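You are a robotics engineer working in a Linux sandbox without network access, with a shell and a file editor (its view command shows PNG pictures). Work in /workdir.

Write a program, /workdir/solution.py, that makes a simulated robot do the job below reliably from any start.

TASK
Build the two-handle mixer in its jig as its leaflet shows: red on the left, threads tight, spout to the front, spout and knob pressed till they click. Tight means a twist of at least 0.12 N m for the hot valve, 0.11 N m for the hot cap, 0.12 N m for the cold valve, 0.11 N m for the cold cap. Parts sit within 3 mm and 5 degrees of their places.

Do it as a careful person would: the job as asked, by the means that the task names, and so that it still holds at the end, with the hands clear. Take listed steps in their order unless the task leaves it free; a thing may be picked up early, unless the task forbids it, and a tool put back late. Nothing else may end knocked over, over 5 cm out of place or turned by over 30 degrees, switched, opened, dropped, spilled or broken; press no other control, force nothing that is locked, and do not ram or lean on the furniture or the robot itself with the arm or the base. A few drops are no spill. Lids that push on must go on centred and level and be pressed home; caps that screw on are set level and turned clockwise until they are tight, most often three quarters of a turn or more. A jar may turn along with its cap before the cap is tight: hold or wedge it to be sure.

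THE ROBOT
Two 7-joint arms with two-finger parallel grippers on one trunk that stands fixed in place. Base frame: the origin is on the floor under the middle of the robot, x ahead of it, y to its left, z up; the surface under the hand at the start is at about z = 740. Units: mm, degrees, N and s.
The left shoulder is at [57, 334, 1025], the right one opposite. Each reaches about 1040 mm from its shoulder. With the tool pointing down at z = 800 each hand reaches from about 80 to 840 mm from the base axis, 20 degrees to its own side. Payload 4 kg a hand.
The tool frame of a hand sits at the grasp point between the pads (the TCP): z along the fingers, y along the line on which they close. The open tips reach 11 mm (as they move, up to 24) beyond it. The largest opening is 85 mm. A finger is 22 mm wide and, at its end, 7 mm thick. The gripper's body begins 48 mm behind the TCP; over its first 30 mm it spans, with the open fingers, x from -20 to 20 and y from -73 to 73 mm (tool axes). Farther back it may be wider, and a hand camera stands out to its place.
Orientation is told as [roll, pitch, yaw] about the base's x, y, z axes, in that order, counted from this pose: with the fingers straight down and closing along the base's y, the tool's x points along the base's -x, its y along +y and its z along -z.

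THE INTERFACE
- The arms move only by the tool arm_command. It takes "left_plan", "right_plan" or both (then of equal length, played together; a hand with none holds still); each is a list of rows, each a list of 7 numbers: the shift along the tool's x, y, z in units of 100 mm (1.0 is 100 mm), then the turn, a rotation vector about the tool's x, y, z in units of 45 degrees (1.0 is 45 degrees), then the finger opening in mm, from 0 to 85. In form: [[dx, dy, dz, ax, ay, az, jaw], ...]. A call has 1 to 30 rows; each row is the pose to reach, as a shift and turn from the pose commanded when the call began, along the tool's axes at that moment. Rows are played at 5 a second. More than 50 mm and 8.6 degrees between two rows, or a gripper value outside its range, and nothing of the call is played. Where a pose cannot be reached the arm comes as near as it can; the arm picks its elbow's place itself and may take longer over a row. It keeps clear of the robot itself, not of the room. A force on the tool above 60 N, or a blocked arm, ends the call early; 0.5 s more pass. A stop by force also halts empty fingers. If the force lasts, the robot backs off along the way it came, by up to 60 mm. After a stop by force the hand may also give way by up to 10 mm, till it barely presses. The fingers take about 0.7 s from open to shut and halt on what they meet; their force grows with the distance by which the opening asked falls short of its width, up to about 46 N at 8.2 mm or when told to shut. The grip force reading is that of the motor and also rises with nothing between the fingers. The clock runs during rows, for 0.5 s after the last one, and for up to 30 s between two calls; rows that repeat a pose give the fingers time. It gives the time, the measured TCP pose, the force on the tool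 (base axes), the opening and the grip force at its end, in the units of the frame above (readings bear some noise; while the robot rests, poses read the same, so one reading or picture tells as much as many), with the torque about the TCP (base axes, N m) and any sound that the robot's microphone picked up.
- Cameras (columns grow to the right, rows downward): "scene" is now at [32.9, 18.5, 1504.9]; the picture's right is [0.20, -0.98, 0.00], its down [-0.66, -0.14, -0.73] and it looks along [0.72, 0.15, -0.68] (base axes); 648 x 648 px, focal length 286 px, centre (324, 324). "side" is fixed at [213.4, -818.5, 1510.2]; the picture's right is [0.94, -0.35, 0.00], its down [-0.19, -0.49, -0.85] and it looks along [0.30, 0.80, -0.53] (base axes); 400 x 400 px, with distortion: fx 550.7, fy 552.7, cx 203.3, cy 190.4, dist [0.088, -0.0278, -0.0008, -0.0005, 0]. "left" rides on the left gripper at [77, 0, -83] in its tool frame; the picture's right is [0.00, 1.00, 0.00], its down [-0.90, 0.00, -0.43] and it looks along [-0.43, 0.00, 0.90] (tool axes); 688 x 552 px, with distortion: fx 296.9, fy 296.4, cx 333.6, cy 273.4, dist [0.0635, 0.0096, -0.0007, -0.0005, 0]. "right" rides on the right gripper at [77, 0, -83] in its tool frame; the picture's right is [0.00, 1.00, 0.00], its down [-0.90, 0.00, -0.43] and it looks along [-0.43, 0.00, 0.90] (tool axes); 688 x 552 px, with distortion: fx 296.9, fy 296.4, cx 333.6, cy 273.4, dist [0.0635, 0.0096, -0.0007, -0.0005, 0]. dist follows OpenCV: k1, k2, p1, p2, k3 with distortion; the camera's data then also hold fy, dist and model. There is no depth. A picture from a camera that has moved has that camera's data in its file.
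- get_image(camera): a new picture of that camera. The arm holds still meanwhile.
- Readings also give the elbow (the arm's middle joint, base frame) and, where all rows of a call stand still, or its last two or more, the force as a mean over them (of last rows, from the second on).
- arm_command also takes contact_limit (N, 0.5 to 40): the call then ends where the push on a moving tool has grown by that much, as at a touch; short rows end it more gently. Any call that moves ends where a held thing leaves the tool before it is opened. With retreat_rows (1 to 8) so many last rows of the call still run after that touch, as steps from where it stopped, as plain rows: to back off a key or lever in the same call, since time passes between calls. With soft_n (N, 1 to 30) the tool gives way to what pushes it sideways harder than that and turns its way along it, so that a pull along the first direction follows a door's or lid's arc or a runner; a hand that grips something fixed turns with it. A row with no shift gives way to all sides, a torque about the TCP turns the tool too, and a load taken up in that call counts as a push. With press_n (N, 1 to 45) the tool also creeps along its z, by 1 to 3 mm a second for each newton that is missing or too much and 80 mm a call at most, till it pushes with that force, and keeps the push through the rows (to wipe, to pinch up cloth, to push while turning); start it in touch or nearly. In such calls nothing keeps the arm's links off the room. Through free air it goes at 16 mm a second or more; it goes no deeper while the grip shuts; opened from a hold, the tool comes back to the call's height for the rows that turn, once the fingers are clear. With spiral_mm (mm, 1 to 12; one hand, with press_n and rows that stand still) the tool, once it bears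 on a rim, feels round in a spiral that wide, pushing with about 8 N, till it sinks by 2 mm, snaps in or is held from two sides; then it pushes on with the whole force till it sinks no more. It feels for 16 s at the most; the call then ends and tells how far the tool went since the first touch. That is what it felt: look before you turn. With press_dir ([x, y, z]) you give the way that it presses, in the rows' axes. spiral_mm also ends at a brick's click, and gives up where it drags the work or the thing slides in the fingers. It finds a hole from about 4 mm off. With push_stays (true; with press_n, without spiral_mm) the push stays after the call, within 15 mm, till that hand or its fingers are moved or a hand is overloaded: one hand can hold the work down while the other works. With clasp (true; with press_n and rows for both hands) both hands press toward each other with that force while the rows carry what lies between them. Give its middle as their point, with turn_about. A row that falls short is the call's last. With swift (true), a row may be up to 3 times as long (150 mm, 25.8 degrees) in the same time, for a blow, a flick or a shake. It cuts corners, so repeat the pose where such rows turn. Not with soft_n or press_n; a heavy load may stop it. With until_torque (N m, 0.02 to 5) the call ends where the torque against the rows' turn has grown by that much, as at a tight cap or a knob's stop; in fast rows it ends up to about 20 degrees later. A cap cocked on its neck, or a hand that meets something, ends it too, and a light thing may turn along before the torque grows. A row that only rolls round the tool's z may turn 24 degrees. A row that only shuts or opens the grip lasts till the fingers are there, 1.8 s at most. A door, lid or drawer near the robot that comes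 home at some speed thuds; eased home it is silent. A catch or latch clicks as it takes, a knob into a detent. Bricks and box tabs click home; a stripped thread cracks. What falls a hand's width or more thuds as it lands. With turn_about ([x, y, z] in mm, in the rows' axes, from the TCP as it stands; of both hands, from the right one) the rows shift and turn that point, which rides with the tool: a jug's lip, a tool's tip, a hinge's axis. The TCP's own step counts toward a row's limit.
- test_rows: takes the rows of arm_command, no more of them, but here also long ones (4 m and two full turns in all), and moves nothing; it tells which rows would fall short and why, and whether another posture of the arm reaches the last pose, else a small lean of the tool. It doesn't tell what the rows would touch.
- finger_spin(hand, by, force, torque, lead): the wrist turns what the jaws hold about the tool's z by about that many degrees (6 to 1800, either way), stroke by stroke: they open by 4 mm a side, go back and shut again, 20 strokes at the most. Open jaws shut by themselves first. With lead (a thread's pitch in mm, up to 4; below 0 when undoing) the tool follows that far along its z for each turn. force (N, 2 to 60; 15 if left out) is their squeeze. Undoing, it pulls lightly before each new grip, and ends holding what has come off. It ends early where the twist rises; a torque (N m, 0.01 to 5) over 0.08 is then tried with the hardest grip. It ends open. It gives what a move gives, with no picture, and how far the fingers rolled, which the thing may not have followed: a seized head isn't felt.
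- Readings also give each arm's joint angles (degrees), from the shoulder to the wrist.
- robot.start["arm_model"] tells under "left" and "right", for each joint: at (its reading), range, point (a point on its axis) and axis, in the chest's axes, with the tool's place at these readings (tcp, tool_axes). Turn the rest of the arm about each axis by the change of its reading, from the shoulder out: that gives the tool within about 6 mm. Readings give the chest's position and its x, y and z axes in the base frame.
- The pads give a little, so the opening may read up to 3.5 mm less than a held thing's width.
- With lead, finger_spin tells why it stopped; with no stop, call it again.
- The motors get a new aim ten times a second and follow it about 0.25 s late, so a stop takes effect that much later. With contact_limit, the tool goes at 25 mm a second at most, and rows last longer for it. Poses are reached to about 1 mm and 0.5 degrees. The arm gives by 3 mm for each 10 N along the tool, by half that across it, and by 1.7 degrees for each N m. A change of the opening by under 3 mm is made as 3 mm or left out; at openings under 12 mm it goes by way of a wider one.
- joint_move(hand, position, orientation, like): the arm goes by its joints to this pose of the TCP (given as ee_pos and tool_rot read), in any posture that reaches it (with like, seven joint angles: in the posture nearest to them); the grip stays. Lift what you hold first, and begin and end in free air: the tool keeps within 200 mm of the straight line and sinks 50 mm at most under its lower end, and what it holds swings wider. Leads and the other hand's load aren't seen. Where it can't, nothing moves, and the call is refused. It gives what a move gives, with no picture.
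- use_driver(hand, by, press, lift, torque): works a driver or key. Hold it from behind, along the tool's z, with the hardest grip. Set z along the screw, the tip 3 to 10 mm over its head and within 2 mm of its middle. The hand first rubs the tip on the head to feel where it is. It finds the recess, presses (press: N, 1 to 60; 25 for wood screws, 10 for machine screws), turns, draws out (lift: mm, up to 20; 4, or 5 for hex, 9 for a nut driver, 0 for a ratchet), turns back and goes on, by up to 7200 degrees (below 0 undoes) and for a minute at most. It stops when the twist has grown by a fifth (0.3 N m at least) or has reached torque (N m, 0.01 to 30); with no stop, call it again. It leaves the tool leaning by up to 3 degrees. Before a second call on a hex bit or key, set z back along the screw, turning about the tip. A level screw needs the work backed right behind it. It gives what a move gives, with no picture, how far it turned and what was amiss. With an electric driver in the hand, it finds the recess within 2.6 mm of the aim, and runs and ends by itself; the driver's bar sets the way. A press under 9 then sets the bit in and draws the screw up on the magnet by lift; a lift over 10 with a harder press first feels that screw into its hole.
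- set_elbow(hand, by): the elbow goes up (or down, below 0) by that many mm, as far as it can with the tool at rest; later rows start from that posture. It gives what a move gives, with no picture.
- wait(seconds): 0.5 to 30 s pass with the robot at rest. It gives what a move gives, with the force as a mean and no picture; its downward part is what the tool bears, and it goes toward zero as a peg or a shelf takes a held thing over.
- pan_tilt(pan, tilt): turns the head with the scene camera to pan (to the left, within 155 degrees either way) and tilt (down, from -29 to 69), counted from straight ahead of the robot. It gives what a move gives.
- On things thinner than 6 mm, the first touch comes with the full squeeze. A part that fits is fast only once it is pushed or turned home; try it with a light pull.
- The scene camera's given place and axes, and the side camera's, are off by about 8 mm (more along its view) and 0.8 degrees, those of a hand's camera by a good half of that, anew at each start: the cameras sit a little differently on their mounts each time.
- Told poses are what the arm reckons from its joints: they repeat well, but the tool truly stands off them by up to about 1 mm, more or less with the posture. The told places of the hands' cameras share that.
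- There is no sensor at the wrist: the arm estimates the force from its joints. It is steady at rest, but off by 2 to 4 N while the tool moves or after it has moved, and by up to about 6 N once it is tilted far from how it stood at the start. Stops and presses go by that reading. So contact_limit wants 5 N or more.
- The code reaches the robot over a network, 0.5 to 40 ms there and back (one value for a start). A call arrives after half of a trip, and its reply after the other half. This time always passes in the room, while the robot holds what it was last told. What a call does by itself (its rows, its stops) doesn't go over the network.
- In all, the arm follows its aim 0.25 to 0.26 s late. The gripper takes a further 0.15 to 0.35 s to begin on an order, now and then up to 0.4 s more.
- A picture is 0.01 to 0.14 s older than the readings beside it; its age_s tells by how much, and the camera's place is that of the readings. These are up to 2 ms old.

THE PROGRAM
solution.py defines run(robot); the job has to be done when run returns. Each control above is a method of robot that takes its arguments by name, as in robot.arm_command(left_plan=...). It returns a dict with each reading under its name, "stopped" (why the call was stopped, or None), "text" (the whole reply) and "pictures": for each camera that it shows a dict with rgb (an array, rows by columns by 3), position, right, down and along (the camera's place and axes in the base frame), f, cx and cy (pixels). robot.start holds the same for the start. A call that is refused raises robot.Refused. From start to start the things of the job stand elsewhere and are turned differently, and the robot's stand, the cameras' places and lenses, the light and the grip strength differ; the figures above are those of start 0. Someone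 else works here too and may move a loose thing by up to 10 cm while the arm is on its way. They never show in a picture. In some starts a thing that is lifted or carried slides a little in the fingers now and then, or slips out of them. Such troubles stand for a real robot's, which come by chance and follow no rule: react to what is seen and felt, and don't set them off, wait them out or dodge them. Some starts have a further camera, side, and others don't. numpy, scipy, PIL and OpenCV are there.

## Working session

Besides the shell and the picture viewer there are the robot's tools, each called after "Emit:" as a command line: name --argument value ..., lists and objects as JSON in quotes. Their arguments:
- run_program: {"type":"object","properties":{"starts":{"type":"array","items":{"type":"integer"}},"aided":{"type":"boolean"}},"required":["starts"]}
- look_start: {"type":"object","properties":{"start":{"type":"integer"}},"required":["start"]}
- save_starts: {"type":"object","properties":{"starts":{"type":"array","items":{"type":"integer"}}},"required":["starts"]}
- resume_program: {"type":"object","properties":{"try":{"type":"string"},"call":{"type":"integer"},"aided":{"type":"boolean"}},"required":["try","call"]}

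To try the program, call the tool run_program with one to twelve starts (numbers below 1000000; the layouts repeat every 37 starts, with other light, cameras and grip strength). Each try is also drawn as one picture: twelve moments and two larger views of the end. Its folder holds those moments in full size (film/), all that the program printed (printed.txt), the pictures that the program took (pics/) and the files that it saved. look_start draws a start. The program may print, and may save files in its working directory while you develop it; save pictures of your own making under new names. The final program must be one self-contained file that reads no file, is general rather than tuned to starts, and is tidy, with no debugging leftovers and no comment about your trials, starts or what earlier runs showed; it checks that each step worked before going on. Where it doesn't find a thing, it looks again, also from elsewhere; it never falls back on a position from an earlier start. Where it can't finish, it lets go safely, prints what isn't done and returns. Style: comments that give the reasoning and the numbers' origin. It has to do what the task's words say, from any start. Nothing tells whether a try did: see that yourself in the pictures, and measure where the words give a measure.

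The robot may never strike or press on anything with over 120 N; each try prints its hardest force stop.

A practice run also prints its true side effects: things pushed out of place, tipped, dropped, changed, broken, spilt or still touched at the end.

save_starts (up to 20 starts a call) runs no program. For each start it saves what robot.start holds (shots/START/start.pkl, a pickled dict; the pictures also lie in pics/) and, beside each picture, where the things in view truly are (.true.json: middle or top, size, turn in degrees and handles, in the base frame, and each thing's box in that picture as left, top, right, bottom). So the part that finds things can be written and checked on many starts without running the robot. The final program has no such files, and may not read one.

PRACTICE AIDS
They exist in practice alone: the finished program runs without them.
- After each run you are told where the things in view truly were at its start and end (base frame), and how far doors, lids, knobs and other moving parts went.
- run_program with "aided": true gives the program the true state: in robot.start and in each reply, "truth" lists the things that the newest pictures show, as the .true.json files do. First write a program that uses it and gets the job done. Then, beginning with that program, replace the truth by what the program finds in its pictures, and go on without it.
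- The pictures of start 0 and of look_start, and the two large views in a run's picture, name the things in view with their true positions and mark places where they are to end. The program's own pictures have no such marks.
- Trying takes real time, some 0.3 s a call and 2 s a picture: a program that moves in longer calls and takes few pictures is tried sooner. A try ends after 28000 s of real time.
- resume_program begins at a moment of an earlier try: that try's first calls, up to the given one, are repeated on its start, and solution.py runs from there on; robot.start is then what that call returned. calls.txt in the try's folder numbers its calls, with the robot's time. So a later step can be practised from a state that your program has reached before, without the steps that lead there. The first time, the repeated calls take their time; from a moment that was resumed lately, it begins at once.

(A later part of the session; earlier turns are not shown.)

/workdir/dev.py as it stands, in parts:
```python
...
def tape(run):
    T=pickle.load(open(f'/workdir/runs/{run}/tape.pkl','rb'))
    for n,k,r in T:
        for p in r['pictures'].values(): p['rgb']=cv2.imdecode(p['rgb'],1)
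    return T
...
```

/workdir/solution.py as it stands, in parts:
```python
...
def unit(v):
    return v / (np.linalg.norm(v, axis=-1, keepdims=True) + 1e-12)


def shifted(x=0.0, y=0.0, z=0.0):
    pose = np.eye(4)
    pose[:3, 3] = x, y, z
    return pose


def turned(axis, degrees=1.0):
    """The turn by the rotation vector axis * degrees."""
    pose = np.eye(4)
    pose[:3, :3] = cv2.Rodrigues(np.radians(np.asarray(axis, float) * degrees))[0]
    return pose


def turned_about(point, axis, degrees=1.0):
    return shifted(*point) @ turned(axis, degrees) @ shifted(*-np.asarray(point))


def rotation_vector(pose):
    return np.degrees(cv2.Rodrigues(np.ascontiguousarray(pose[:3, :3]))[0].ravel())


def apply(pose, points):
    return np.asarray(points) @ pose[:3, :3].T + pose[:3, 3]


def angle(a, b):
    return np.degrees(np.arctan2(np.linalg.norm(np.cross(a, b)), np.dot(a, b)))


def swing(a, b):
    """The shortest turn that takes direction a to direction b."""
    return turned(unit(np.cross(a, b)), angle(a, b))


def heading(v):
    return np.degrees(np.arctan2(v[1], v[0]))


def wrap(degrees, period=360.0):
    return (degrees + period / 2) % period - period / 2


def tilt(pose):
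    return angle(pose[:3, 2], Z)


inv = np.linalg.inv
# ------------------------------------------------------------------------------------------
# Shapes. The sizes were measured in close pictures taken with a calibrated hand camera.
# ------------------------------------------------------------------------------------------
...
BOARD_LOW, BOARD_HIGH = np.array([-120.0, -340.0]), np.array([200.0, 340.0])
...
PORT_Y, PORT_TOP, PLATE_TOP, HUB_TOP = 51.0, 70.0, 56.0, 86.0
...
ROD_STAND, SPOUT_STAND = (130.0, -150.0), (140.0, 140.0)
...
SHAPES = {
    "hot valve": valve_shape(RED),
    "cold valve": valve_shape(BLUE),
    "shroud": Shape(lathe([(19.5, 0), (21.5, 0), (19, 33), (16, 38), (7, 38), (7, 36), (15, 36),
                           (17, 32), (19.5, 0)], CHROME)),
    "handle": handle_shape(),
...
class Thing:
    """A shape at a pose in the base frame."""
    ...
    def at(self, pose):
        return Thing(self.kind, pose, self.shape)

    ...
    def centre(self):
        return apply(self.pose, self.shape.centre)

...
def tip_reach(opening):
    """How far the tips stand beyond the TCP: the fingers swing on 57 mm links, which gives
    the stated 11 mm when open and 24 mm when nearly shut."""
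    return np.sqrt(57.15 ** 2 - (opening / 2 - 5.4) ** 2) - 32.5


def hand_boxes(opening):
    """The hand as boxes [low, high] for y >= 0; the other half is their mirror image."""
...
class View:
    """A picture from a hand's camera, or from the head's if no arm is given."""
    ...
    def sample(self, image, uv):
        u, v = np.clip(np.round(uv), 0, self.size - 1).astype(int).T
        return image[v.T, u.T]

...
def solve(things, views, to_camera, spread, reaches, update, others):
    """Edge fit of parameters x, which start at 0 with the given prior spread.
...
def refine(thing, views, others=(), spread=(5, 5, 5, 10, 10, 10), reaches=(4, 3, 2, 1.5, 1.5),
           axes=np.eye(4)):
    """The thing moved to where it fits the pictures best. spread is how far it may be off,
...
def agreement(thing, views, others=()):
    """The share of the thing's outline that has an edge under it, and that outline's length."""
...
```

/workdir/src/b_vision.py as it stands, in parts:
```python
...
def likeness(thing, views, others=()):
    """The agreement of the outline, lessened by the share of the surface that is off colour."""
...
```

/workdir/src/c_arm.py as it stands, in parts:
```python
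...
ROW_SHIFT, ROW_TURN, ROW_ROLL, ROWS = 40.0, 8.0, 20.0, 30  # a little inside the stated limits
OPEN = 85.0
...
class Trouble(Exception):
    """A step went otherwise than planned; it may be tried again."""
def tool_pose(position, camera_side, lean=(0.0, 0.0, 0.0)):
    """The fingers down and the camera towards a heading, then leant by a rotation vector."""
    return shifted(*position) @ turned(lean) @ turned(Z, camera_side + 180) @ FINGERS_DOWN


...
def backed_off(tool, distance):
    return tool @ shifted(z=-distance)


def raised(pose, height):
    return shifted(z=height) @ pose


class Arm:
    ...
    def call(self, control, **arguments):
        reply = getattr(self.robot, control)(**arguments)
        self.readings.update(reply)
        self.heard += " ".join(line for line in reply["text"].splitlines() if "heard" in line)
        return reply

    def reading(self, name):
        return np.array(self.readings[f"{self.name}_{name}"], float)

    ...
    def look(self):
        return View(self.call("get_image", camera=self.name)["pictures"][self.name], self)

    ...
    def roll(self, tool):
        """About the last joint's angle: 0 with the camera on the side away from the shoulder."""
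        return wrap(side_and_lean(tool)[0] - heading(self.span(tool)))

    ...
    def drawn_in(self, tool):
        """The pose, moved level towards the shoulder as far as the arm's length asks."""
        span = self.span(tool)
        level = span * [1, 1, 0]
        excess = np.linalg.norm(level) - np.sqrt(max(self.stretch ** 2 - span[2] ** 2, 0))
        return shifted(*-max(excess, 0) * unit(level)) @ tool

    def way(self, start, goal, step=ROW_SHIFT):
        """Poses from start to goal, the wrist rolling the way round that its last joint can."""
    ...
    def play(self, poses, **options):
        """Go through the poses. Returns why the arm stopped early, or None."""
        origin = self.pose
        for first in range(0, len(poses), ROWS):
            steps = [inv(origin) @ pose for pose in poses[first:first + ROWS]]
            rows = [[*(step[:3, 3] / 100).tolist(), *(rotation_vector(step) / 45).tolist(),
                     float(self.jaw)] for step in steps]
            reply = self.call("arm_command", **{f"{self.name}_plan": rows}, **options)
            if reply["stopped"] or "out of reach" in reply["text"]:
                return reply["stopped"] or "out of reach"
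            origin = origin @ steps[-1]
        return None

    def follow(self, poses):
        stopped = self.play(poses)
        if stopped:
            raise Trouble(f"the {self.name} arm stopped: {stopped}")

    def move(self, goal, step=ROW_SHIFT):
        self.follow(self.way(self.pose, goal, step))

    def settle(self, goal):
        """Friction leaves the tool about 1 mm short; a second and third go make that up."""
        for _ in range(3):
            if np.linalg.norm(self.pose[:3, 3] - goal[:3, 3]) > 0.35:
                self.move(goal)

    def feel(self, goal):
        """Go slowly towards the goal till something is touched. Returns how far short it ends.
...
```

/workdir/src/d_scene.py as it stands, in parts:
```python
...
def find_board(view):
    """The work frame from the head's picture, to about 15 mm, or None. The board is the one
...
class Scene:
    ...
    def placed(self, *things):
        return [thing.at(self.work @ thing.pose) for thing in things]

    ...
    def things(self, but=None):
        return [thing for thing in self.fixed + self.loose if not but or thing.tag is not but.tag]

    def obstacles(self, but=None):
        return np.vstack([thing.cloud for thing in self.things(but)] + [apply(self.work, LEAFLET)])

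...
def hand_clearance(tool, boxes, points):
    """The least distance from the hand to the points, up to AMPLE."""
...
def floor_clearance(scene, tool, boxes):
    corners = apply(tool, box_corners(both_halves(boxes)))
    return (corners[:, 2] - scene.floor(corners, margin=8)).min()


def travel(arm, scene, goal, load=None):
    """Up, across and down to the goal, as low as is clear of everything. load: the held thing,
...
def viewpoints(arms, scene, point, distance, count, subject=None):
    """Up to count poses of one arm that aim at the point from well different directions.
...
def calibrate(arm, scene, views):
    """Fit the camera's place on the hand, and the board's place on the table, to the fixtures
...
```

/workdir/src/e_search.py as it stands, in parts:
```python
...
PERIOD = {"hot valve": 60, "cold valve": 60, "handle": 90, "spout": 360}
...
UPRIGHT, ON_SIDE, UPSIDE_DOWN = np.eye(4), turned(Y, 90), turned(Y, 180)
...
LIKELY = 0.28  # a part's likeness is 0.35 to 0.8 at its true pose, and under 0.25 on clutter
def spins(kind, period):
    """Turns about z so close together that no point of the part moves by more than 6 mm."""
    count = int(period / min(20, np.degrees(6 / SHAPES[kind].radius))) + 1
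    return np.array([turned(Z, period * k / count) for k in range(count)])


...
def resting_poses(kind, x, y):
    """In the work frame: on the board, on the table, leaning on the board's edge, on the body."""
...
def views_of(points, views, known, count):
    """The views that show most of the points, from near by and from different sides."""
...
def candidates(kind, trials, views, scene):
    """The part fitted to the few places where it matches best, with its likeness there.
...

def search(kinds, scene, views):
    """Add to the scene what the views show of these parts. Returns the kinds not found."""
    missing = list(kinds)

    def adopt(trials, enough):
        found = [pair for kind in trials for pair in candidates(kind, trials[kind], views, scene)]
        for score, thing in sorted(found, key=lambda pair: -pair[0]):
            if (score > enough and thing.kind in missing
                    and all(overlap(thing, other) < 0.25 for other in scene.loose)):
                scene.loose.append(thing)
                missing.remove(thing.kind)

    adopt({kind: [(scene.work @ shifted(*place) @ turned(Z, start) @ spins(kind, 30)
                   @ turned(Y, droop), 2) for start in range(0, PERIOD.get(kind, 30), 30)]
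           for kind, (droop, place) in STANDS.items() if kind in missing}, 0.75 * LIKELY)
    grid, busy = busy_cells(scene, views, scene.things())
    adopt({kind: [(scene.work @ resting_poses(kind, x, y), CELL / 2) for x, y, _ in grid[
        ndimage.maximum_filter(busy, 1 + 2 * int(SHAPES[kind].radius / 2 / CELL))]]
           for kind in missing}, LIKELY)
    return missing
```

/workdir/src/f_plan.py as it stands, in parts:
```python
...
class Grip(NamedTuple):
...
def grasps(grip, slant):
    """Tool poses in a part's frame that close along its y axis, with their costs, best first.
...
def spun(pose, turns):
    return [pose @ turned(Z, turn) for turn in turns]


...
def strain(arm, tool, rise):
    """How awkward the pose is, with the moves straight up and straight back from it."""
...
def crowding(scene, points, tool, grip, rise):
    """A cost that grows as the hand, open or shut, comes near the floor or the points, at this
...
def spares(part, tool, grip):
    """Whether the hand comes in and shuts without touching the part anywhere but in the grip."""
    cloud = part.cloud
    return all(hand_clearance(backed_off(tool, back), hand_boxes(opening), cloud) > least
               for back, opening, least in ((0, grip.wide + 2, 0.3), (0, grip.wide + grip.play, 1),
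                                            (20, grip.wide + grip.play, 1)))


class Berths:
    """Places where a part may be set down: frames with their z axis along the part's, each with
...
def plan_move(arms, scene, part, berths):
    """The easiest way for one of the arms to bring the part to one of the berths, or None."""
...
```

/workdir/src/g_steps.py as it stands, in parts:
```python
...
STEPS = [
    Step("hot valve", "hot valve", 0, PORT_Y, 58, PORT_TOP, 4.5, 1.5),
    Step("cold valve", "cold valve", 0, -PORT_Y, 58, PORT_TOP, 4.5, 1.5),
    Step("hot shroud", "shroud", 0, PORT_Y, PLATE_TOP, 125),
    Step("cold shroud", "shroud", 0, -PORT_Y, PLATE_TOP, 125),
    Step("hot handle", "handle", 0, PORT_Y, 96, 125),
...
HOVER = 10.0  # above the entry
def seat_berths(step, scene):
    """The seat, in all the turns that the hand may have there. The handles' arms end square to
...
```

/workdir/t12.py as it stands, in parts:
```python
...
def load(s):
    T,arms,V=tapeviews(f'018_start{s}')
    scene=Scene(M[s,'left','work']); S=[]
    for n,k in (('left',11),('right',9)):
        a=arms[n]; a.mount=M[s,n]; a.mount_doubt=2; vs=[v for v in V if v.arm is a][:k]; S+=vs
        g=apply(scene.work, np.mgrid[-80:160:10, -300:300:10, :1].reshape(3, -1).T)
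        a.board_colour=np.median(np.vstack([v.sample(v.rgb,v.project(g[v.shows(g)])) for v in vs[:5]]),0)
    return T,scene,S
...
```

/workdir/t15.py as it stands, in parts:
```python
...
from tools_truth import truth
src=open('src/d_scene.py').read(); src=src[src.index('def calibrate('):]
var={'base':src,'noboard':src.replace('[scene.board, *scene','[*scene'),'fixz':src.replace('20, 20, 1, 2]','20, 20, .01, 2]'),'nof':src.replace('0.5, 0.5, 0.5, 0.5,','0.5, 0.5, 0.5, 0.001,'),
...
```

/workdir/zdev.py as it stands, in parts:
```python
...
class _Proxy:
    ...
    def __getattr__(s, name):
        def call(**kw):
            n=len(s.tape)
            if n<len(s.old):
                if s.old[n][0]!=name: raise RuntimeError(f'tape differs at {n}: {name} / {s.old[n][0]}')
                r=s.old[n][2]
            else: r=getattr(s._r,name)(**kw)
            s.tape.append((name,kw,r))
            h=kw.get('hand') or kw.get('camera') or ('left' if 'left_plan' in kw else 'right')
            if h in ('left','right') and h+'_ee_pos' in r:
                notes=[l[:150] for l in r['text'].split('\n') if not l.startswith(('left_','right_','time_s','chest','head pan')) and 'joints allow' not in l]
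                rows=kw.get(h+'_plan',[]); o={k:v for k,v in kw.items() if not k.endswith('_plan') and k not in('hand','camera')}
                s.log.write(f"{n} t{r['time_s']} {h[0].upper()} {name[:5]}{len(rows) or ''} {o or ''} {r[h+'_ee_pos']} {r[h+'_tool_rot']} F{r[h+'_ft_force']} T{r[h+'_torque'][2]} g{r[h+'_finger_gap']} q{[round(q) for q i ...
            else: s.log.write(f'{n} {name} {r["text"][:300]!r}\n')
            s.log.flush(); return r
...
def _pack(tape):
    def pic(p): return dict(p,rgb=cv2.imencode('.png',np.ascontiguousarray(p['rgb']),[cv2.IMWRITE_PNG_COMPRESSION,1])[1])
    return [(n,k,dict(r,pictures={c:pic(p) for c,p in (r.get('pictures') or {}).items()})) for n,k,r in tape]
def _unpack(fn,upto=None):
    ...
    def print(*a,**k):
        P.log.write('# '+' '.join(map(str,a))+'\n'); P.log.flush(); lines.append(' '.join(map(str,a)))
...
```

```bash
cd /workdir; python - <<'E'
s=open('src/d_scene.py').read()
s+='''

def track(scene, views, load=()):
    """Refit the work frame: the board is loose, and the arm's reckoning errs with its posture."""
    work = scene.work
    centred = [thing for thing in scene.mounted.values() if thing.kind.endswith(("valve", "cap"))]

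    def frame(x):
        return work @ shifted(*x[:2]) @ turned(Z, x[2])

    x = solve([*scene.fixtures.values(), *centred], views,
              lambda x, view: inv(view.camera) @ frame(x), np.zeros(3), (1, 1, 0.05),
              (5, 3, 2, 1.5), frame, scene.things() + list(load))
    scene.work = frame(x)
'''
open('src/d_scene.py','w').write(s)

s=open('src/e_search.py').read()
s=s.replace("def search(kinds, scene, views):\n    \"\"\"Add to the scene what the views show of these parts. Returns the kinds not found.\"\"\"\n    missing = list(kinds)\n","def search(kinds, scene, views):\n    \"\"\"Add to the scene what the views show of these parts.\"\"\"\n    missing = list(kinds)\n").replace("           for kind in missing}, LIKELY)\n    return missing\n","           for kind in missing}, LIKELY)\n")
s+='''

def relocate(part, scene, views):
    """The part as close views show it, if it is still about where it was; else None."""
    x, y, _ = apply(inv(scene.work), part.centre)
    scene.loose.remove(part)
    trials = [(part.pose[None], 4), (scene.work @ resting_poses(part.kind, x, y), 6)]
    score, found = max(candidates(part.kind, trials, views, scene), key=lambda pair: pair[0],
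                       default=(0, None))
    if score > 0.8 * LIKELY:
        scene.loose.append(found)
        return found
    return None


def best_fit(thing, poses, views, others, **how):
    """The thing refined from whichever of the poses ends best."""
    fits = [refine(thing.at(pose), views, others, **how) for pose in poses]
    return max(fits, key=lambda fit: agreement(fit, views, others))
'''
open('src/e_search.py','w').write(s)

s=open('src/c_arm.py').read()
s=s.replace('''        reply = getattr(self.robot, control)(**arguments)
''','''        try:
            reply = getattr(self.robot, control)(**arguments)
        except self.robot.Refused as refusal:
            raise Trouble(f"a call was refused: {refusal}") from None
''')
s=s.replace('''            if reply["stopped"] or "out of reach"''','''            if "left the tool" in (reply["stopped"] or ""):
                raise Trouble("the part slipped out of the fingers")
            if reply["stopped"] or "out of reach"''')
s+='''
    def press(self, force, **options):
        """Push straight down with this force for a moment."""
        down = self.pose[:3, :3].T @ -Z
        return self.play([self.pose] * 6, press_n=force, press_dir=down.tolist(), **options)

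    def ease(self, at_rest):
        """Take the push off, lest the arm spring forward when the fingers open. at_rest: the
        upward force read in free air. The arm's aim lies 0.6 mm beyond for each newton."""
        for _ in range(3):
            push = self.reading("ft_force")[2] - at_rest
            if push > 4:
                self.move(raised(self.pose, 0.55 * push), 5)
'''
open('src/c_arm.py','w').write(s)

s=open('src/g_steps.py').read()
s+='''

def free_spots(scene, part):
    """Points on the board with room for the part and the fingers, the handiest first."""
    grid = np.mgrid[-80:121:20, -300:301:20, :1].reshape(3, -1).T
    edge = np.minimum(grid[:, :2] - BOARD_LOW, BOARD_HIGH - grid[:, :2]).min(1)
    spots = apply(scene.work, grid)
    room = np.minimum(cKDTree(scene.obstacles(part)[:, :2]).query(spots[:, :2])[0], edge + 15)
    cost = (np.maximum(part.shape.radius + 35 - room, 0) * 20 + 2 * grid[:, 0]
            + np.abs(spots[:, 1]))
    return spots[np.argsort(cost)]


def rest_berths(scene, part):
    """Ways to set the part down at a free spot: upright if it stands so, else on its side."""
    spots = free_spots(scene, part)
    other = next(spot for spot in spots if np.linalg.norm(spot - spots[0]) > 120)
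    middle = shifted(z=-part.shape.centre[2])
    radius = part.shape.high[1]
    lies = [(shifted(z=radius) @ ON_SIDE @ turned(Z, turn) @ middle, 2) for turn in (0, 180)]
    if part.kind in ("shroud", "handle", "hot cap", "cold cap", "knob", "ring"):
        lies = lies * (part.kind != "handle") + [(UPRIGHT, 0)]
    options = [(shifted(*spot) @ turned(Z, turn) @ lie, cost + extra) for lie, cost in lies
               for spot, extra in ((spots[0], 0), (other, 1)) for turn in range(0, 360, 30)]
    return Berths(*zip(*options), LIFT)


def plan_step(arms, scene, part, step, takers):
    """A plan by which one of the takers brings the part to its seat, and True; or else to where
    it can be taken better, and False."""
    seat = seat_berths(step, scene)
    plan = plan_move(takers, scene, part, seat)
    if plan:
        return plan, True
    rest = rest_berths(scene, part)
    for _ in range(5):
        plan = plan_move(takers, scene, part, rest)
        if not plan:
            break
        if plan_move(arms, scene, part.at(plan.put @ inv(plan.take) @ part.pose), seat):
            return plan, False
        rest.costs = rest.costs + [3 * (angle(frame[:3, 2], plan.put[:3, 2]) < 40)
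                                   for frame in rest.frames]
    raise Trouble(f"the hands can't get at the {step.name}")


def plan_turning(arms, scene, part, grip, start_turns, multiple, most):
    """The arm, its grasp in the part's frame and the longest clockwise stroke that it can make,
    as a multiple of so many degrees. The stroke may begin at any of the start turns."""
    points = scene.obstacles(part)
    points = points[np.linalg.norm(points - part.centre, axis=1) < 250]
    options = []
    for arm, slant in itertools.product(arms, (0, 5, -5, 10, -10, 15, -15, 20, -20, 30, -30)):
        for grasp_cost, grasp in grasps(grip, slant)[:4]:
            @cache
            def cost(turn):
                tool = part.pose @ turned(Z, turn) @ grasp
                effort = max(arm.effort(tool), arm.effort(backed_off(tool, APPROACH)))
                return effort if effort > 1.2 else effort + crowding(scene, points, tool, grip, 1)

            for start in start_turns:
                costs = list(itertools.takewhile(
                    lambda value: value < 2.5, (cost((start - turn) % 360) for turn in range(0, most + 1, 10))))
                stroke = 10 * (len(costs) - 1) // multiple * multiple
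                if costs and stroke >= min(most, 30):
                    options.append((grasp_cost + np.mean(costs) + abs(slant) / 20
                                    + 1.5 * most / max(stroke, 1), arm,
                                    turned(Z, start) @ grasp, stroke))
    if not options:
        raise Trouble(f"the hands can't get at the {part.kind}")
    return min(options, key=lambda option: option[0])[1:]
'''
open('src/g_steps.py','w').write(s)
E
cat > src/h_job.py <<'E'


# ------------------------------------------------------------------------------------------
# The job.
# ------------------------------------------------------------------------------------------
ATTEMPTS = 8
# Where the hands look for parts, in the work frame: the first five cover the board.
LOOKOUTS = [(-90, 250), (90, 250), (-110, 0), (-90, -250), (90, -250),
            (110, 0), (-260, 150), (-260, -150), (-100, 450), (-100, -450), (100, 450), (100, -450)]
SPOUT_TOP_GRIP = Grip(18, 18, 101, 125, slant=30, play=16)  # the pads reach into the bend


class Job:
    def __init__(self, robot):
        self.readings = dict(robot.start)
        self.arms = [Arm(robot, self.readings, name) for name in ("left", "right")]
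        self.scene = None
        self.busy = None      # the arm that isn't parked
        self.load = None      # what it holds, in the tool's frame
        self.last_seen = {}   # where each kind of part went missing
        self.clicked = set()

    # Getting about.
    def go(self, arm, tool):
        if self.busy is not arm:
            self.park()
        self.busy = arm
        travel(arm, self.scene, tool, self.load)

    @staticmethod
    def parking(arm):
        return tool_pose((340, 430 * arm.side, 990), 0)

    def park(self):
        if self.busy:
            travel(self.busy, self.scene, self.parking(self.busy), self.load)
        self.busy = None

    def look_at(self, point, distance, count, arms=None, subject=None):
        views = []
        stops = viewpoints(arms or self.arms, self.scene, point, distance, count, subject)
        for arm, tool in sorted(stops, key=lambda stop: stop[0].roll(stop[1])):
            if self.busy is not arm:
                self.park()
            arm.jaw = OPEN
            self.go(arm, tool)
            views.append(arm.look())
        return views

    def look_closely(self, thing, arms=None):
        return self.look_at(thing.centre, 45 + thing.shape.radius, 2, arms, thing)

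    # Finding things.
    def survey(self):
        """Find the board with the head, then calibrate each hand's camera on it and look for
        the parts. Till the spout is found, it is taken to point every way from its stand."""
        for arm in self.arms:
            arm.move(self.parking(arm))
        for pan, nod in ((0, 42), (20, 36), (-20, 36), (0, 55)):
            self.arms[0].call("pan_tilt", pan=pan, tilt=nod)
            work = find_board(View(self.arms[0].call("get_image", camera="scene")["pictures"]["scene"]))
            if work is None:
                continue
            self.scene = scene = Scene(work)
            scene.loose = [Thing("spout", work @ shifted(*SPOUT_STAND) @ turned(Z, turn))
                           for turn in range(0, 360, 45)]
            views = []
            for arm in self.arms:
                own = self.look_at(apply(scene.work, PORT_TOP * Z), 130, 5, [arm])
                for x, y in LOOKOUTS[:5]:
                    if (y + 1) * arm.side > 0:
                        own += self.look_at(apply(scene.work, (x, y, 0)), 200, 2, [arm])
                fit = calibrate(arm, scene, own)
                print("calibrated", arm.name, round(fit, 2), scene.work[:3, 3])  # DEV
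                if fit < 0.45:  # a true fit gives 0.55 or more
                    break
                views += own
            else:
                keep_out, scene.loose = scene.loose, []
                search(self.missing(), scene, views)
                if "spout" in self.missing():
                    self.keep_out = keep_out
                print("missing", self.missing())  # DEV
                return
            self.park()
        raise Trouble("the board wasn't found")

    def missing(self):
        kinds = [step.kind for step in STEPS if step.name not in self.scene.mounted]
        for thing in self.scene.loose:
            kinds.remove(thing.kind)
        return kinds

    def lose(self, part, point):
        self.scene.loose = [thing for thing in self.scene.loose if thing.tag is not part.tag]
        self.last_seen[part.kind] = point

    def find(self, step):
        """The part for the step. One that isn't known is sought where it was last, then all over."""
        scene, views = self.scene, []
        last = self.last_seen.get(step.kind, scene.work[:3, 3]) * [1, 1, 0] + scene.work[2, 3] * Z
        places = sorted(apply(scene.work, np.c_[LOOKOUTS, np.zeros(len(LOOKOUTS))]),
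                        key=lambda place: np.linalg.norm(place - last))
        for place, count in [(last, 3)] + [(place, 2) for place in places]:
            if step.kind not in self.missing():
                break
            views += self.look_at(place, 190, count)
            for thing in list(scene.loose):
                near = views_of(thing.sample, views, scene.things(thing), 3)
                if len(near) > 1 and likeness(refine(thing, near), near, scene.things()) < LIKELY / 2:
                    self.lose(thing, thing.centre)
            self.seek_on_seat(step, views)
            if step.name in scene.mounted:
                return None
            search(self.missing(), scene, views)
        parts = [thing for thing in scene.loose if thing.kind == step.kind]
        if not parts:
            raise Trouble(f"the {step.name} wasn't found")
        return max(parts, key=lambda part: np.sign(step.y) * part.centre[1])

    def on_seat(self, step, views, heights):
        """The step's part fitted on its seat's axis from these heights above home, how far above
        home it is, and its likeness."""
        scene = self.scene
        others = scene.things()
        part = scene.placed(scene.mounted[step.name])[0] if step.name in scene.mounted else Thing(step.kind, None)
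        poses = [scene.work @ shifted(step.x, step.y, step.home + height) @ spin
                 for height in heights for spin in spins(step.kind, PERIOD.get(step.kind, 0))]
        poses.sort(key=lambda pose: -agreement(part.at(pose), views, others))
        loose = 0.5 if step.kind in ("rod", "knob", "spout") else 0.1
        part = best_fit(part, poses[:4], views, others, spread=(loose, loose, 2, 2 * loose, 2 * loose, 5))
        return part, part.pose[2, 3] - scene.work[2, 3] - step.home, likeness(part, views, others)

    def seek_on_seat(self, step, views):
        """A part that was let go over its seat may have got there, or be stuck on the way."""
        seat = Thing(step.kind, self.scene.work @ shifted(step.x, step.y, step.home))
        views = views_of(seat.sample[seat.sample[:, 2] > seat.centre[2]], views, [], 3)
        if len(views) > 1:
            part, height, score = self.on_seat(step, views, np.arange(0, step.entry - step.home + 3, 3))
            if score > 1.2 * LIKELY and height < step.proud + 2:
                self.mount(step, part)
            elif score > 1.2 * LIKELY:
                self.scene.loose.append(part)

    def mount(self, step, part):
        pose = inv(self.scene.work) @ part.pose
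        if step.kind not in ("rod", "knob", "spout"):  # only these three have play enough to lean
            pose = shifted(step.x, step.y, pose[2, 3]) @ turned(Z, heading(pose[:3, 0]))
        self.scene.mounted[step.name] = part.at(pose)

    def measure(self, step, views):
        """Refit a mounted part. Returns how far above home it is."""
        track(self.scene, views)
        part, height, score = self.on_seat(step, views, {0, step.proud})
        print("measure", step.name, round(height, 1), round(score, 2), "tilt", round(tilt(part.pose), 1), "yaw", round(heading(part.pose[:3, 0]), 1), self.scene.work[:2, 3])  # DEV
        if score < 0.7 * LIKELY or height > step.proud + 2.5:
            del self.scene.mounted[step.name]
            self.lose(part, part.centre)
            raise Trouble(f"the {step.name} isn't on its seat")
        self.mount(step, part)
        return height

    # Carrying.
    def bring(self, step, part):
        """Take the part to its seat, or to where it can be taken better."""
        scene = self.scene
        arm = plan_step(self.arms, scene, part, step, self.arms)[0].arm
        views = self.look_closely(part, [arm])
        self.last_seen[part.kind] = part.centre
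        part = relocate(part, scene, views)
        if not part:
            raise Trouble(f"the {step.name} isn't where it was")
        plan, direct = plan_step(self.arms, scene, part, step, [arm])
        print("plan", step.name, direct, arm.name, round(plan.cost, 1), part.centre, round(tilt(part.pose)), "lean", round(angle((plan.take @ plan.grasp)[:3, 2], -Z)), round(angle((plan.put @ plan.grasp)[:3, 2], -Z)))  # DEV
        goal = self.pick(part, plan, views)
        if direct:
            self.insert(step, plan, goal)
        else:
            self.set_down(arm, plan.put @ plan.grasp, plan.grip.wide + plan.grip.play)

    def reach_in(self, arm, tool):
        """The last of the way to a grasp. A touch just short of it is the table under the tips."""
        arm.settle(backed_off(tool, 20))
        short = arm.feel(tool)
        if short > 3.5:
            raise Trouble("something is in the fingers' way")
        arm.settle(tool) if short < 1.2 else arm.move(backed_off(arm.pose, 1))

    def pick(self, part, plan, views):
        """Take the part and lift it. Returns the pose that the plan is to give it."""
        scene, arm, grip = self.scene, plan.arm, plan.grip
        arm.jaw = grip.wide + grip.play
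        self.go(arm, backed_off(plan.take @ plan.grasp, APPROACH))
        view, others = arm.look(), scene.things(part)
        seen = refine(part, views + [view], others, (2, 2, 2, 2, 2, 2), (3, 2, 1.5))
        fit = agreement(refine(seen, [view], others, (0.3,) * 6, (3, 2)), [view], others)
        print("  before", round(fit, 2), seen.centre - part.centre)  # DEV
        self.lose(part, part.centre)
        if fit < 0.2:
            raise Trouble(f"the {part.kind} has been moved")
        tool = seen.pose @ inv(part.pose) @ plan.take @ plan.grasp
        self.reach_in(arm, tool)
        x, _, z = (inv(arm.pose) @ tool)[:3, 3]
        arm.grip(0)
        if not grip.narrow - 3.5 < arm.gap < grip.wide + 2:
            raise Trouble(f"the {part.kind} isn't between the fingers")
        held = inv(plan.take @ plan.grasp) @ part.pose
        if grip is VALVE_GRIP:  # the pads turn the hexagon to their liking
            held = inv(plan.grasp) @ turned(Z, 30 if arm.gap < 24 else 0)
        self.load = part.at(shifted(x, 0, z) @ held)
        arm.move(raised(arm.pose, LIFT), 12)
        return plan.put @ plan.grasp @ held

    def sight_load(self, arm, view):
        """Refit the held part. Between the pads it can only slide down and swing."""
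        part, others = self.load.at(arm.pose @ self.load.pose), self.scene.things()
        closing = arm.pose[:3, 1]
        axes = turned(Z, heading(closing) - 90)
        poses = [turned_about(arm.pose[:3, 3], closing, swung) @ raised(part.pose, -slid)
                 for slid in (0, 3, 6) for swung in (0, -3, 3)]
        poses.sort(key=lambda pose: -agreement(part.at(pose), [view], others))
        spread = (0.1, 0.1, 1, 0.1, 1, 0.5 if part.kind == "spout" else 0.01)
        part = best_fit(part, [part.pose] + poses[:2], [view], others, spread=spread, axes=axes)
        fit = agreement(part, [view], others)
        print("  in hand", round(fit, 2), apply(inv(axes), part.pose[:3, 3] - (arm.pose @ self.load.pose)[:3, 3]), rotation_vector(inv(axes) @ part.pose @ inv(arm.pose @ self.load.pose) @ axes))  # DEV
        if fit > 0.2:
            self.load = part.at(inv(arm.pose) @ part.pose)
        return part

    def insert(self, step, plan, goal):
        """Lower the held part onto its seat, look that it is there, and let go."""
        scene, arm = self.scene, plan.arm
        goal = inv(scene.work) @ goal
        depth = step.entry - goal[2, 3]
        for attempt in range(3):
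            self.go(arm, raised(scene.work @ goal, depth + HOVER) @ inv(self.load.pose))
            view = arm.look()
            track(scene, [view], [self.sight_load(arm, view)])
            seat = mouth = scene.work @ goal
            if step.kind == "knob":  # the rod leans in its guide
                tip = apply(scene.work @ scene.mounted["rod"].pose, SHAPES["rod"].high[2] * Z)
                seat = mouth = shifted(*(tip - seat[:3, 3])[:2]) @ seat
            tool = seat @ inv(self.load.pose)
            arm.settle(raised(tool, depth + 4))
            at_rest = arm.reading("ft_force")[2]
            short = arm.feel(raised(tool, -1.5)) - 1.5
            print("  insert", step.name, round(short, 1), scene.work[:2, 3])  # DEV
            if short > 3:
                arm.press(12, spiral_mm=4)
                arm.ease(at_rest)
                short = arm.feel(raised(arm.pose, tool[2, 3] - arm.pose[2, 3] - 1.5)) - 1.5
                print("  spiral", round(short, 1), arm.pose[:3, 3] - tool[:3, 3])  # DEV
            arm.ease(at_rest)
            if short <= 3:
                break
            arm.move(raised(arm.pose, depth + HOVER - short), 12)
        else:
            raise Trouble(f"the {step.name} won't go in")
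        part = self.load.at(scene.work @ shifted(step.x, step.y, step.home + step.proud)
                            @ turned(Z, heading(goal[:3, 0])))
        self.load = None
        self.mount(step, part)
        self.let_go(arm, plan.grip.wide + plan.grip.play)
        self.measure(step, self.look_closely(part, [arm]) if step.kind in ("rod", "spout") else [arm.look()])

    def let_go(self, arm, opening):
        arm.grip(opening)
        arm.move(backed_off(arm.pose, APPROACH), 15)

    def set_down(self, arm, tool, opening):
        """Lower the held part at this pose till it touches the board, and let go."""
        lowest = apply(tool, self.load.cloud)[:, 2].min() - self.scene.work[2, 3]
        tool = raised(tool, -min(lowest, floor_clearance(self.scene, tool, hand_boxes(opening)) - 1))
        self.go(arm, raised(tool, LIFT))
        at_rest = arm.reading("ft_force")[2]
        arm.feel(tool)
        arm.ease(at_rest)
        part, self.load = self.load, None
        self.last_seen[part.kind] = apply(arm.pose, part.centre)
        self.let_go(arm, opening)

    def recover(self):
        """Leave the hand empty and in free air."""
        arm = self.busy
        if self.load and arm.gap > 2.5:
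            arm.play(arm.way(arm.pose, arm.drawn_in(raised(arm.pose, 20)), 10))
            spot = free_spots(self.scene, self.load)[0]
            upright = tool_pose(spot, heading(spot - arm.shoulder), (0, -10, 0))
            self.set_down(arm, upright, arm.gap + 12)
        elif arm:
            if self.load:
                self.last_seen[self.load.kind], self.load = arm.pose[:3, 3], None
            arm.grip(max(arm.jaw, arm.gap + 8))
            arm.play(arm.way(arm.pose, arm.drawn_in(backed_off(arm.pose, APPROACH)), 10))

    # Making parts fast.
    def screw(self, step):
        """Turn the part clockwise, stroke by stroke, till the thread's end stops it."""
        scene, grip = self.scene, GRIPS[step.kind][0]
        part = scene.mounted[step.name]
        hexagon = grip is VALVE_GRIP
        home = shifted(step.x, step.y, step.home) @ turned(Z, heading(part.pose[:3, 0]))
        arm, grasp, stroke = plan_turning(
            self.arms, scene, part.at(scene.work @ home), grip,
            range(30, 360, 60) if hexagon else range(0, 360, 20), 60 if hexagon else 10, 300)
        print("screw", step.name, arm.name, stroke, round(angle(grasp[:3, 2], -Z)))  # DEV
        height = min(max(part.pose[2, 3] - step.home + 0.5, 0), step.proud)
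        opening = grip.wide + grip.play

        def tool(turn, sunk):
            return raised(scene.work @ home, max(height - sunk * step.pitch / 360, 0)) @ turned(Z, -turn) @ grasp

        arm.jaw = opening
        self.go(arm, backed_off(tool(0, 0), APPROACH))
        track(scene, [arm.look()])
        self.reach_in(arm, tool(0, 0))
        total = start = 0
        while total < 360 * (step.proud / step.pitch + 2):
            arm.grip(grip.narrow - 4 if hexagon else 0)
            if not grip.narrow - 3.5 < arm.gap < grip.wide + 2:
                raise Trouble(f"the {step.name} isn't between the fingers")
            turns = np.linspace(start, stroke, int((stroke - start) / ROW_TURN) + 2)[1:]
            stopped = arm.play([tool(turn, total + turn - start) for turn in turns], until_torque=0.35)
            made = wrap(-heading((inv(scene.work @ home) @ arm.pose @ inv(grasp))[:3, 0]) - stroke / 2) + stroke / 2
            total += made - start
            loaded, gap = arm.reading("torque")[2], arm.gap
            arm.grip(opening)
            twist = loaded - arm.reading("torque")[2]
            print("  stroke", round(total), stopped, "twist", round(twist, 2), loaded, gap)  # DEV
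            if twist > 0.2:
                break
            start = (made % 60 if hexagon else 0) * bool(stopped)
            arm.follow([tool(turn, total) for turn in np.linspace(made, start, int(abs(made - start) / ROW_TURN) + 2)[1:]])
            arm.settle(tool(start, total))
        arm.move(backed_off(arm.pose, APPROACH), 15)
        if self.measure(step, [arm.look()]) > 1.5 or twist <= 0.2:
            raise Trouble(f"the {step.name} isn't tight")

    def click(self, step, arm):
        """Press harder and harder till the click is heard."""
        at_rest = arm.reading("ft_force")[2]
        for force in (15, 25, 33, 40, 45):
            if step.name not in self.clicked:
                arm.heard = ""
                arm.press(force)
                print("  press", force, arm.reading("ft_force"), arm.pose[:3, 3], arm.heard)  # DEV
                if "snap" in arm.heard or "click" in arm.heard:
                    self.clicked.add(step.name)
        arm.ease(at_rest)

    def press_knob(self, step):
        """With the shut fingertips, which can't slip along it."""
        scene = self.scene
        knob, = scene.placed(scene.mounted[step.name])
        top, points, boxes = apply(knob.pose, knob.shape.high[2] * Z), scene.obstacles(knob), hand_boxes(0)
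        options = [(arm, backed_off(tool_pose(top, side, lean * np.cross(Z, unit((arm.shoulder - top) * [1, 1, 0]))),
                                    tip_reach(0)))
                   for arm in self.arms for side in range(-90, 91, 30) for lean in (0, 5, 10, 15, 20)]
        arm, tool = min(options, key=lambda option: strain(*option, LIFT) + angle(option[1][:3, 2], -Z) / 10
                        + 4 / max(hand_clearance(option[1], boxes, points), 0.1))
        arm.jaw = 0
        self.go(arm, raised(tool, 25))
        arm.settle(raised(tool, 8))
        arm.feel(raised(tool, -3))
        self.click(step, arm)
        arm.move(raised(arm.pose, LIFT), 15)

    def press_spout(self, step):
        """Held from above at the start of its bend, the spout follows the hand's turn and is
        pressed along its axis. It is turned to the front first: once home it is stiff."""
        scene, grip = self.scene, SPOUT_TOP_GRIP
        spout, = scene.placed(scene.mounted[step.name])
        points = scene.obstacles(spout)
        off = wrap(heading(spout.pose[:3, 0]) - heading(-scene.work[:3, 0]))
        front = scene.work @ shifted(step.x, step.y, step.home + step.proud) @ turned(Z, 180)
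        options = []
        for arm, slant, flip in itertools.product(self.arms, (0, 5, -5, 10, -10, 15, -15, 20, -20), (0, 180)):
            for cost, grasp in grasps(grip, slant):
                grasp = turned(Z, flip) @ grasp
                if spares(spout.at(np.eye(4)), grasp, grip):
                    options.append((cost + abs(slant) / 10 + sum(
                        strain(arm, tool, 1) + crowding(scene, points, tool, grip, 1)
                        for tool in (front @ grasp, front @ turned(Z, off) @ grasp)), arm, grasp))
                    break
        cost, arm, grasp = min(options, key=lambda option: option[0])
        print("spout", arm.name, round(cost, 1), round(off), round(angle(grasp[:3, 2], -Z)))  # DEV
        if cost == np.inf:
            raise Trouble("the hands can't get at the spout")
        arm.jaw = grip.wide + grip.play
        tool = front @ turned(Z, off) @ grasp
        self.go(arm, backed_off(tool, 2 * APPROACH) if arm.effort(backed_off(tool, 2 * APPROACH)) < 1.5 else backed_off(tool, APPROACH))
        self.reach_in(arm, tool)
        arm.grip(0)
        if not grip.narrow - 3.5 < arm.gap < grip.wide + 2:
            raise Trouble("the spout isn't between the fingers")
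        arm.follow([front @ turned(Z, turn) @ grasp for turn in np.linspace(off, 0, int(abs(off) / 5) + 2)[1:]])
        self.click(step, arm)
        self.let_go(arm, grip.wide + grip.play)

    def install(self, step):
        for _ in range(ATTEMPTS):
            try:
                part = step.name not in self.scene.mounted and self.find(step)
                if part:
                    self.bring(step, part)
                if step.name not in self.scene.mounted:
                    continue
                if step.pitch:
                    self.screw(step)
                if step.clicks:
                    (self.press_knob if step.kind == "knob" else self.press_spout)(step)
                    if step.name not in self.clicked:
                        raise Trouble(f"the {step.name} didn't click")
                return
            except Trouble as trouble:
                print(f"{step.name}: {trouble}")
                self.recover()
        raise Trouble(f"gave up on the {step.name}")


def run(robot):
    job, done = Job(robot), 0
    try:
        job.survey()
        for step in STEPS:
            job.install(step)
            done += 1
        job.park()
    except Trouble as trouble:
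        print(f"Stopped: {trouble}. Not done: {', '.join(step.name for step in STEPS[done:])}")
        return
    print("The mixer is built.")
E
cat > mk.sh <<'E'
#!/bin/bash
cat src/[a-h]_*.py zdev.py > solution.py
if [ -n "$1" ]; then echo "_RESUME=('/workdir/runs/$1/tape.pkl',$2)" >> solution.py; fi
python -c "import ast;ast.parse(open('solution.py').read())"
E
chmod +x mk.sh; ./mk.sh; cat > t18.py <<'E'
exec(open('t12.py').read().split("if __name__")[0])
for s in map(int,sys.argv[1].split(',')):
    T,scene,S=load(s); arms=[S[0].arm,S[-1].arm]
    print([a.effort(Job.parking(a)) for a in arms])
    fn=f'v/loose{s}.pkl'
    scene.loose=[Thing(*t) for t in pickle.load(open(fn,'rb'))]; print('start',s,scene.work[:2,3].round())
    for st in STEPS:
        part=max([t for t in scene.loose if t.kind==st.kind],key=lambda t:t.centre[1])
        if st.kind=='knob':
            t0=time.time(); p,d=plan_step(arms,scene,part,st,arms); print('knob',d,p.arm.name,p.cost,p.put[:3,3],p.put[:3,2],time.time()-t0)
        scene.loose.remove(part); scene.mounted[st.name]=part=part.at(shifted(st.x,st.y,st.home))
        if st.pitch:
            t0=time.time(); h='valve' in st.kind
            a,g,k=plan_turning(arms,scene,scene.placed(part)[0],GRIPS[st.kind][0],range(30,360,60) if h else range(0,360,20),60 if h else 10,300); print(st.name,a.name,k,round(angle(g[:3,2],-Z)),apply(g,(0,0,24)),round(time.time()-t0,1))
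E
export OMP_NUM_THREADS=1 OPENBLAS_NUM_THREADS=1; python t18.py 5,11
```

```text
[0.0, 0.0]
start 5 [700.  51.]Traceback (most recent call last):
  File "/workdir/t18.py", line 14, in <module>
    a,g,k=plan_turning(arms,scene,scene.placed(part)[0],GRIPS[st.kind][0],range(30,360,60) if h else range(0,360,20),60 if h else 10,300); print(st.name,a.name,k,round(angle(g[:3,2],-Z)),apply(g,(0,0,24)),round(time.time()-t0,1))
          ~~~~~~~~~~~~^^^^^^^^^^^^^^^^^^^^^^^^^^^^^^^^^^^^^^^^^^^^^^^^^^^^^^^^^^^^^^^^^^^^^^^^^^^^^^^^^^^^^^^^^^^^^^^^^^^^^^^^^^^^^^^^^^^
  File "/workdir/src/g_steps.py", line 113, in plan_turning
    raise Trouble(f"the hands can't get at the {part.kind}")
Trouble: the hands can't get at the hot valve
```

```bash
cd /workdir; python - <<'E'
s=open('src/g_steps.py').read()
old=s[s.index("    options = []\n    for arm, slant in itertools.product(arms, (0, 5, -5"):s.index("    if not options:")]
new='''    options = []
    for slant in (0, 5, -5, 10, -10, 15, -15, 20, -20, 30, -30):
        roomy = [(cost + crowding(scene, part_points, part.pose @ grasp, grip, 1), grasp)
                 for cost, grasp in grasps(grip, slant)]
        grasp_cost, grasp = min(roomy, key=lambda pair: pair[0])
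        tools = spun(part.pose, range(0, 360, 10)) @ grasp
        free = np.array([crowding(scene, points, tool, grip, 1) < np.inf for tool in tools])
        for arm in arms:
            efforts = np.array([max(arm.effort(tool), arm.effort(backed_off(tool, APPROACH)))
                                for tool in tools])
            for start in start_turns:
                order = (start // 10 - np.arange(most // 10 + 1)) % 36
                count = np.cumprod((free & (efforts < 1.1))[order]).sum()
                stroke = 10 * (count - 1) // multiple * multiple
                if stroke >= 30:
                    options.append((grasp_cost + efforts[order[:count]].mean() + abs(slant) / 20
                                    + 1.5 * most / stroke, arm, turned(Z, start) @ grasp, stroke))
'''
s=s.replace(old,new)
s=s.replace('''    points = points[np.linalg.norm(points - part.centre, axis=1) < 250]
    options''','''    points = points[np.linalg.norm(points - part.centre, axis=1) < 250]
    part_points = points[np.linalg.norm(points - part.centre, axis=1) < 40]
    options''')
s=s.replace("tools = spun(part.pose, range(0, 360, 10)) @ grasp","tools = np.array(spun(part.pose, range(0, 360, 10))) @ grasp")
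open('src/g_steps.py','w').write(s)
E
export OMP_NUM_THREADS=1 OPENBLAS_NUM_THREADS=1; python t18.py 5,11; ./mk.sh
```

```text
[0.0, 0.0]
start 5 [700.  51.]
hot valve left 240 0 [ 0.    0.   16.87] 0.3
cold valve left 120 10 [ 0.55  0.31 18.43] 0.3
hot cap left 250 0 [0.   0.   3.27] 0.3
cold cap left 130 20 [0.58 0.49 4.9 ] 0.3
knob False right 4.524494262703588 [629.2  -14.39 757.5 ] [-0.87  0.5   0.  ] 4.539074659347534
[0.0, 0.0]
start 11 [600.  49.]
hot valve left 240 0 [ 0.    0.   16.87] 0.3
cold valve left 240 0 [ 0.    0.   16.87] 0.3
hot cap left 290 0 [0.   0.   3.27] 0.3
cold cap right 300 0 [0.   0.   3.27] 0.3
knob True right 6.377472729970899 [634.74  49.45 877.5 ] [0. 0. 1.] 0.7606215476989746
```

Emit:
run_program --starts '[0]'

```text
start 0: the program ran to its end; ended at 9777 s after 9524 calls; force stops 0; side effects: none; picture: runs/019_start0/film.png
truly, at the start (base frame, mm): bell shroud middle [541.0, 354.0, 769.0], turned 29.0 degrees; cross handle middle [662.0, 324.0, 760.0], turned -21.0 degrees; bell shroud middle [585.0, -65.0, 769.0], turned -90.0 degrees; cross handle middle [675.0, -10.0, 760.0], turned -90.0 degrees; spout ring middle [737.0, 458.0, 758.0], turned 95.0 degrees; waste rod middle [780.0, 0.0, 797.0], turned -90.0 degrees; hot valve middle [538.0, 21.0, 761.0], turned -121.0 degrees; hot cap middle [628.0, 449.0, 757.0], turned -171.0 degrees; cold valve middle [585.0, 10.0, 784.0], turned -90.0 degrees; cold cap middle [585.0, -140.0, 757.0], turned -90.0 degrees; swan spout middle [789.0, 337.0, 834.0], turned -179.0 degrees; rod knob middle [680.0, -110.0, 760.0], turned -90.0 degrees; tap body middle [657.0, 150.0, 793.0], turned -90.0 degrees; tap board middle [690.0, 150.0, 763.0], turned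 -90.0 degrees
truly, at the end (base frame, mm): bell shroud middle [652.0, 203.0, 825.0], turned -119.0 degrees; cross handle middle [653.0, 203.0, 856.0], turned 177.0 degrees; bell shroud middle [652.0, 102.0, 825.0], turned 106.0 degrees; cross handle middle [652.0, 101.0, 856.0], turned 177.0 degrees; spout ring middle [740.0, 460.0, 758.0], turned 95.0 degrees; waste rod middle [782.0, 2.0, 797.0], turned -90.0 degrees; hot valve middle [653.0, 203.0, 842.0], turned 111.0 degrees; hot cap middle [653.0, 203.0, 874.0], turned 30.0 degrees; cold valve middle [652.0, 101.0, 842.0], turned 100.0 degrees; cold cap middle [587.0, -138.0, 757.0], turned -90.0 degrees; swan spout middle [784.0, 338.0, 833.0], turned -169.0 degrees; rod knob middle [682.0, -108.0, 760.0], turned -90.0 degrees; tap body middle [659.0, 152.0, 793.0], turned -91.0 degrees; tap board middle [692.0, 152.0, 763.0], turned -90.0 degrees; mixer leaflet middle [960.0, 150.0, 873.0], turned -90.0 degrees
Stopped: gave up on the hot cap. Not done: hot cap, cold cap, rod, knob, ring, spout | cpu 91s
```

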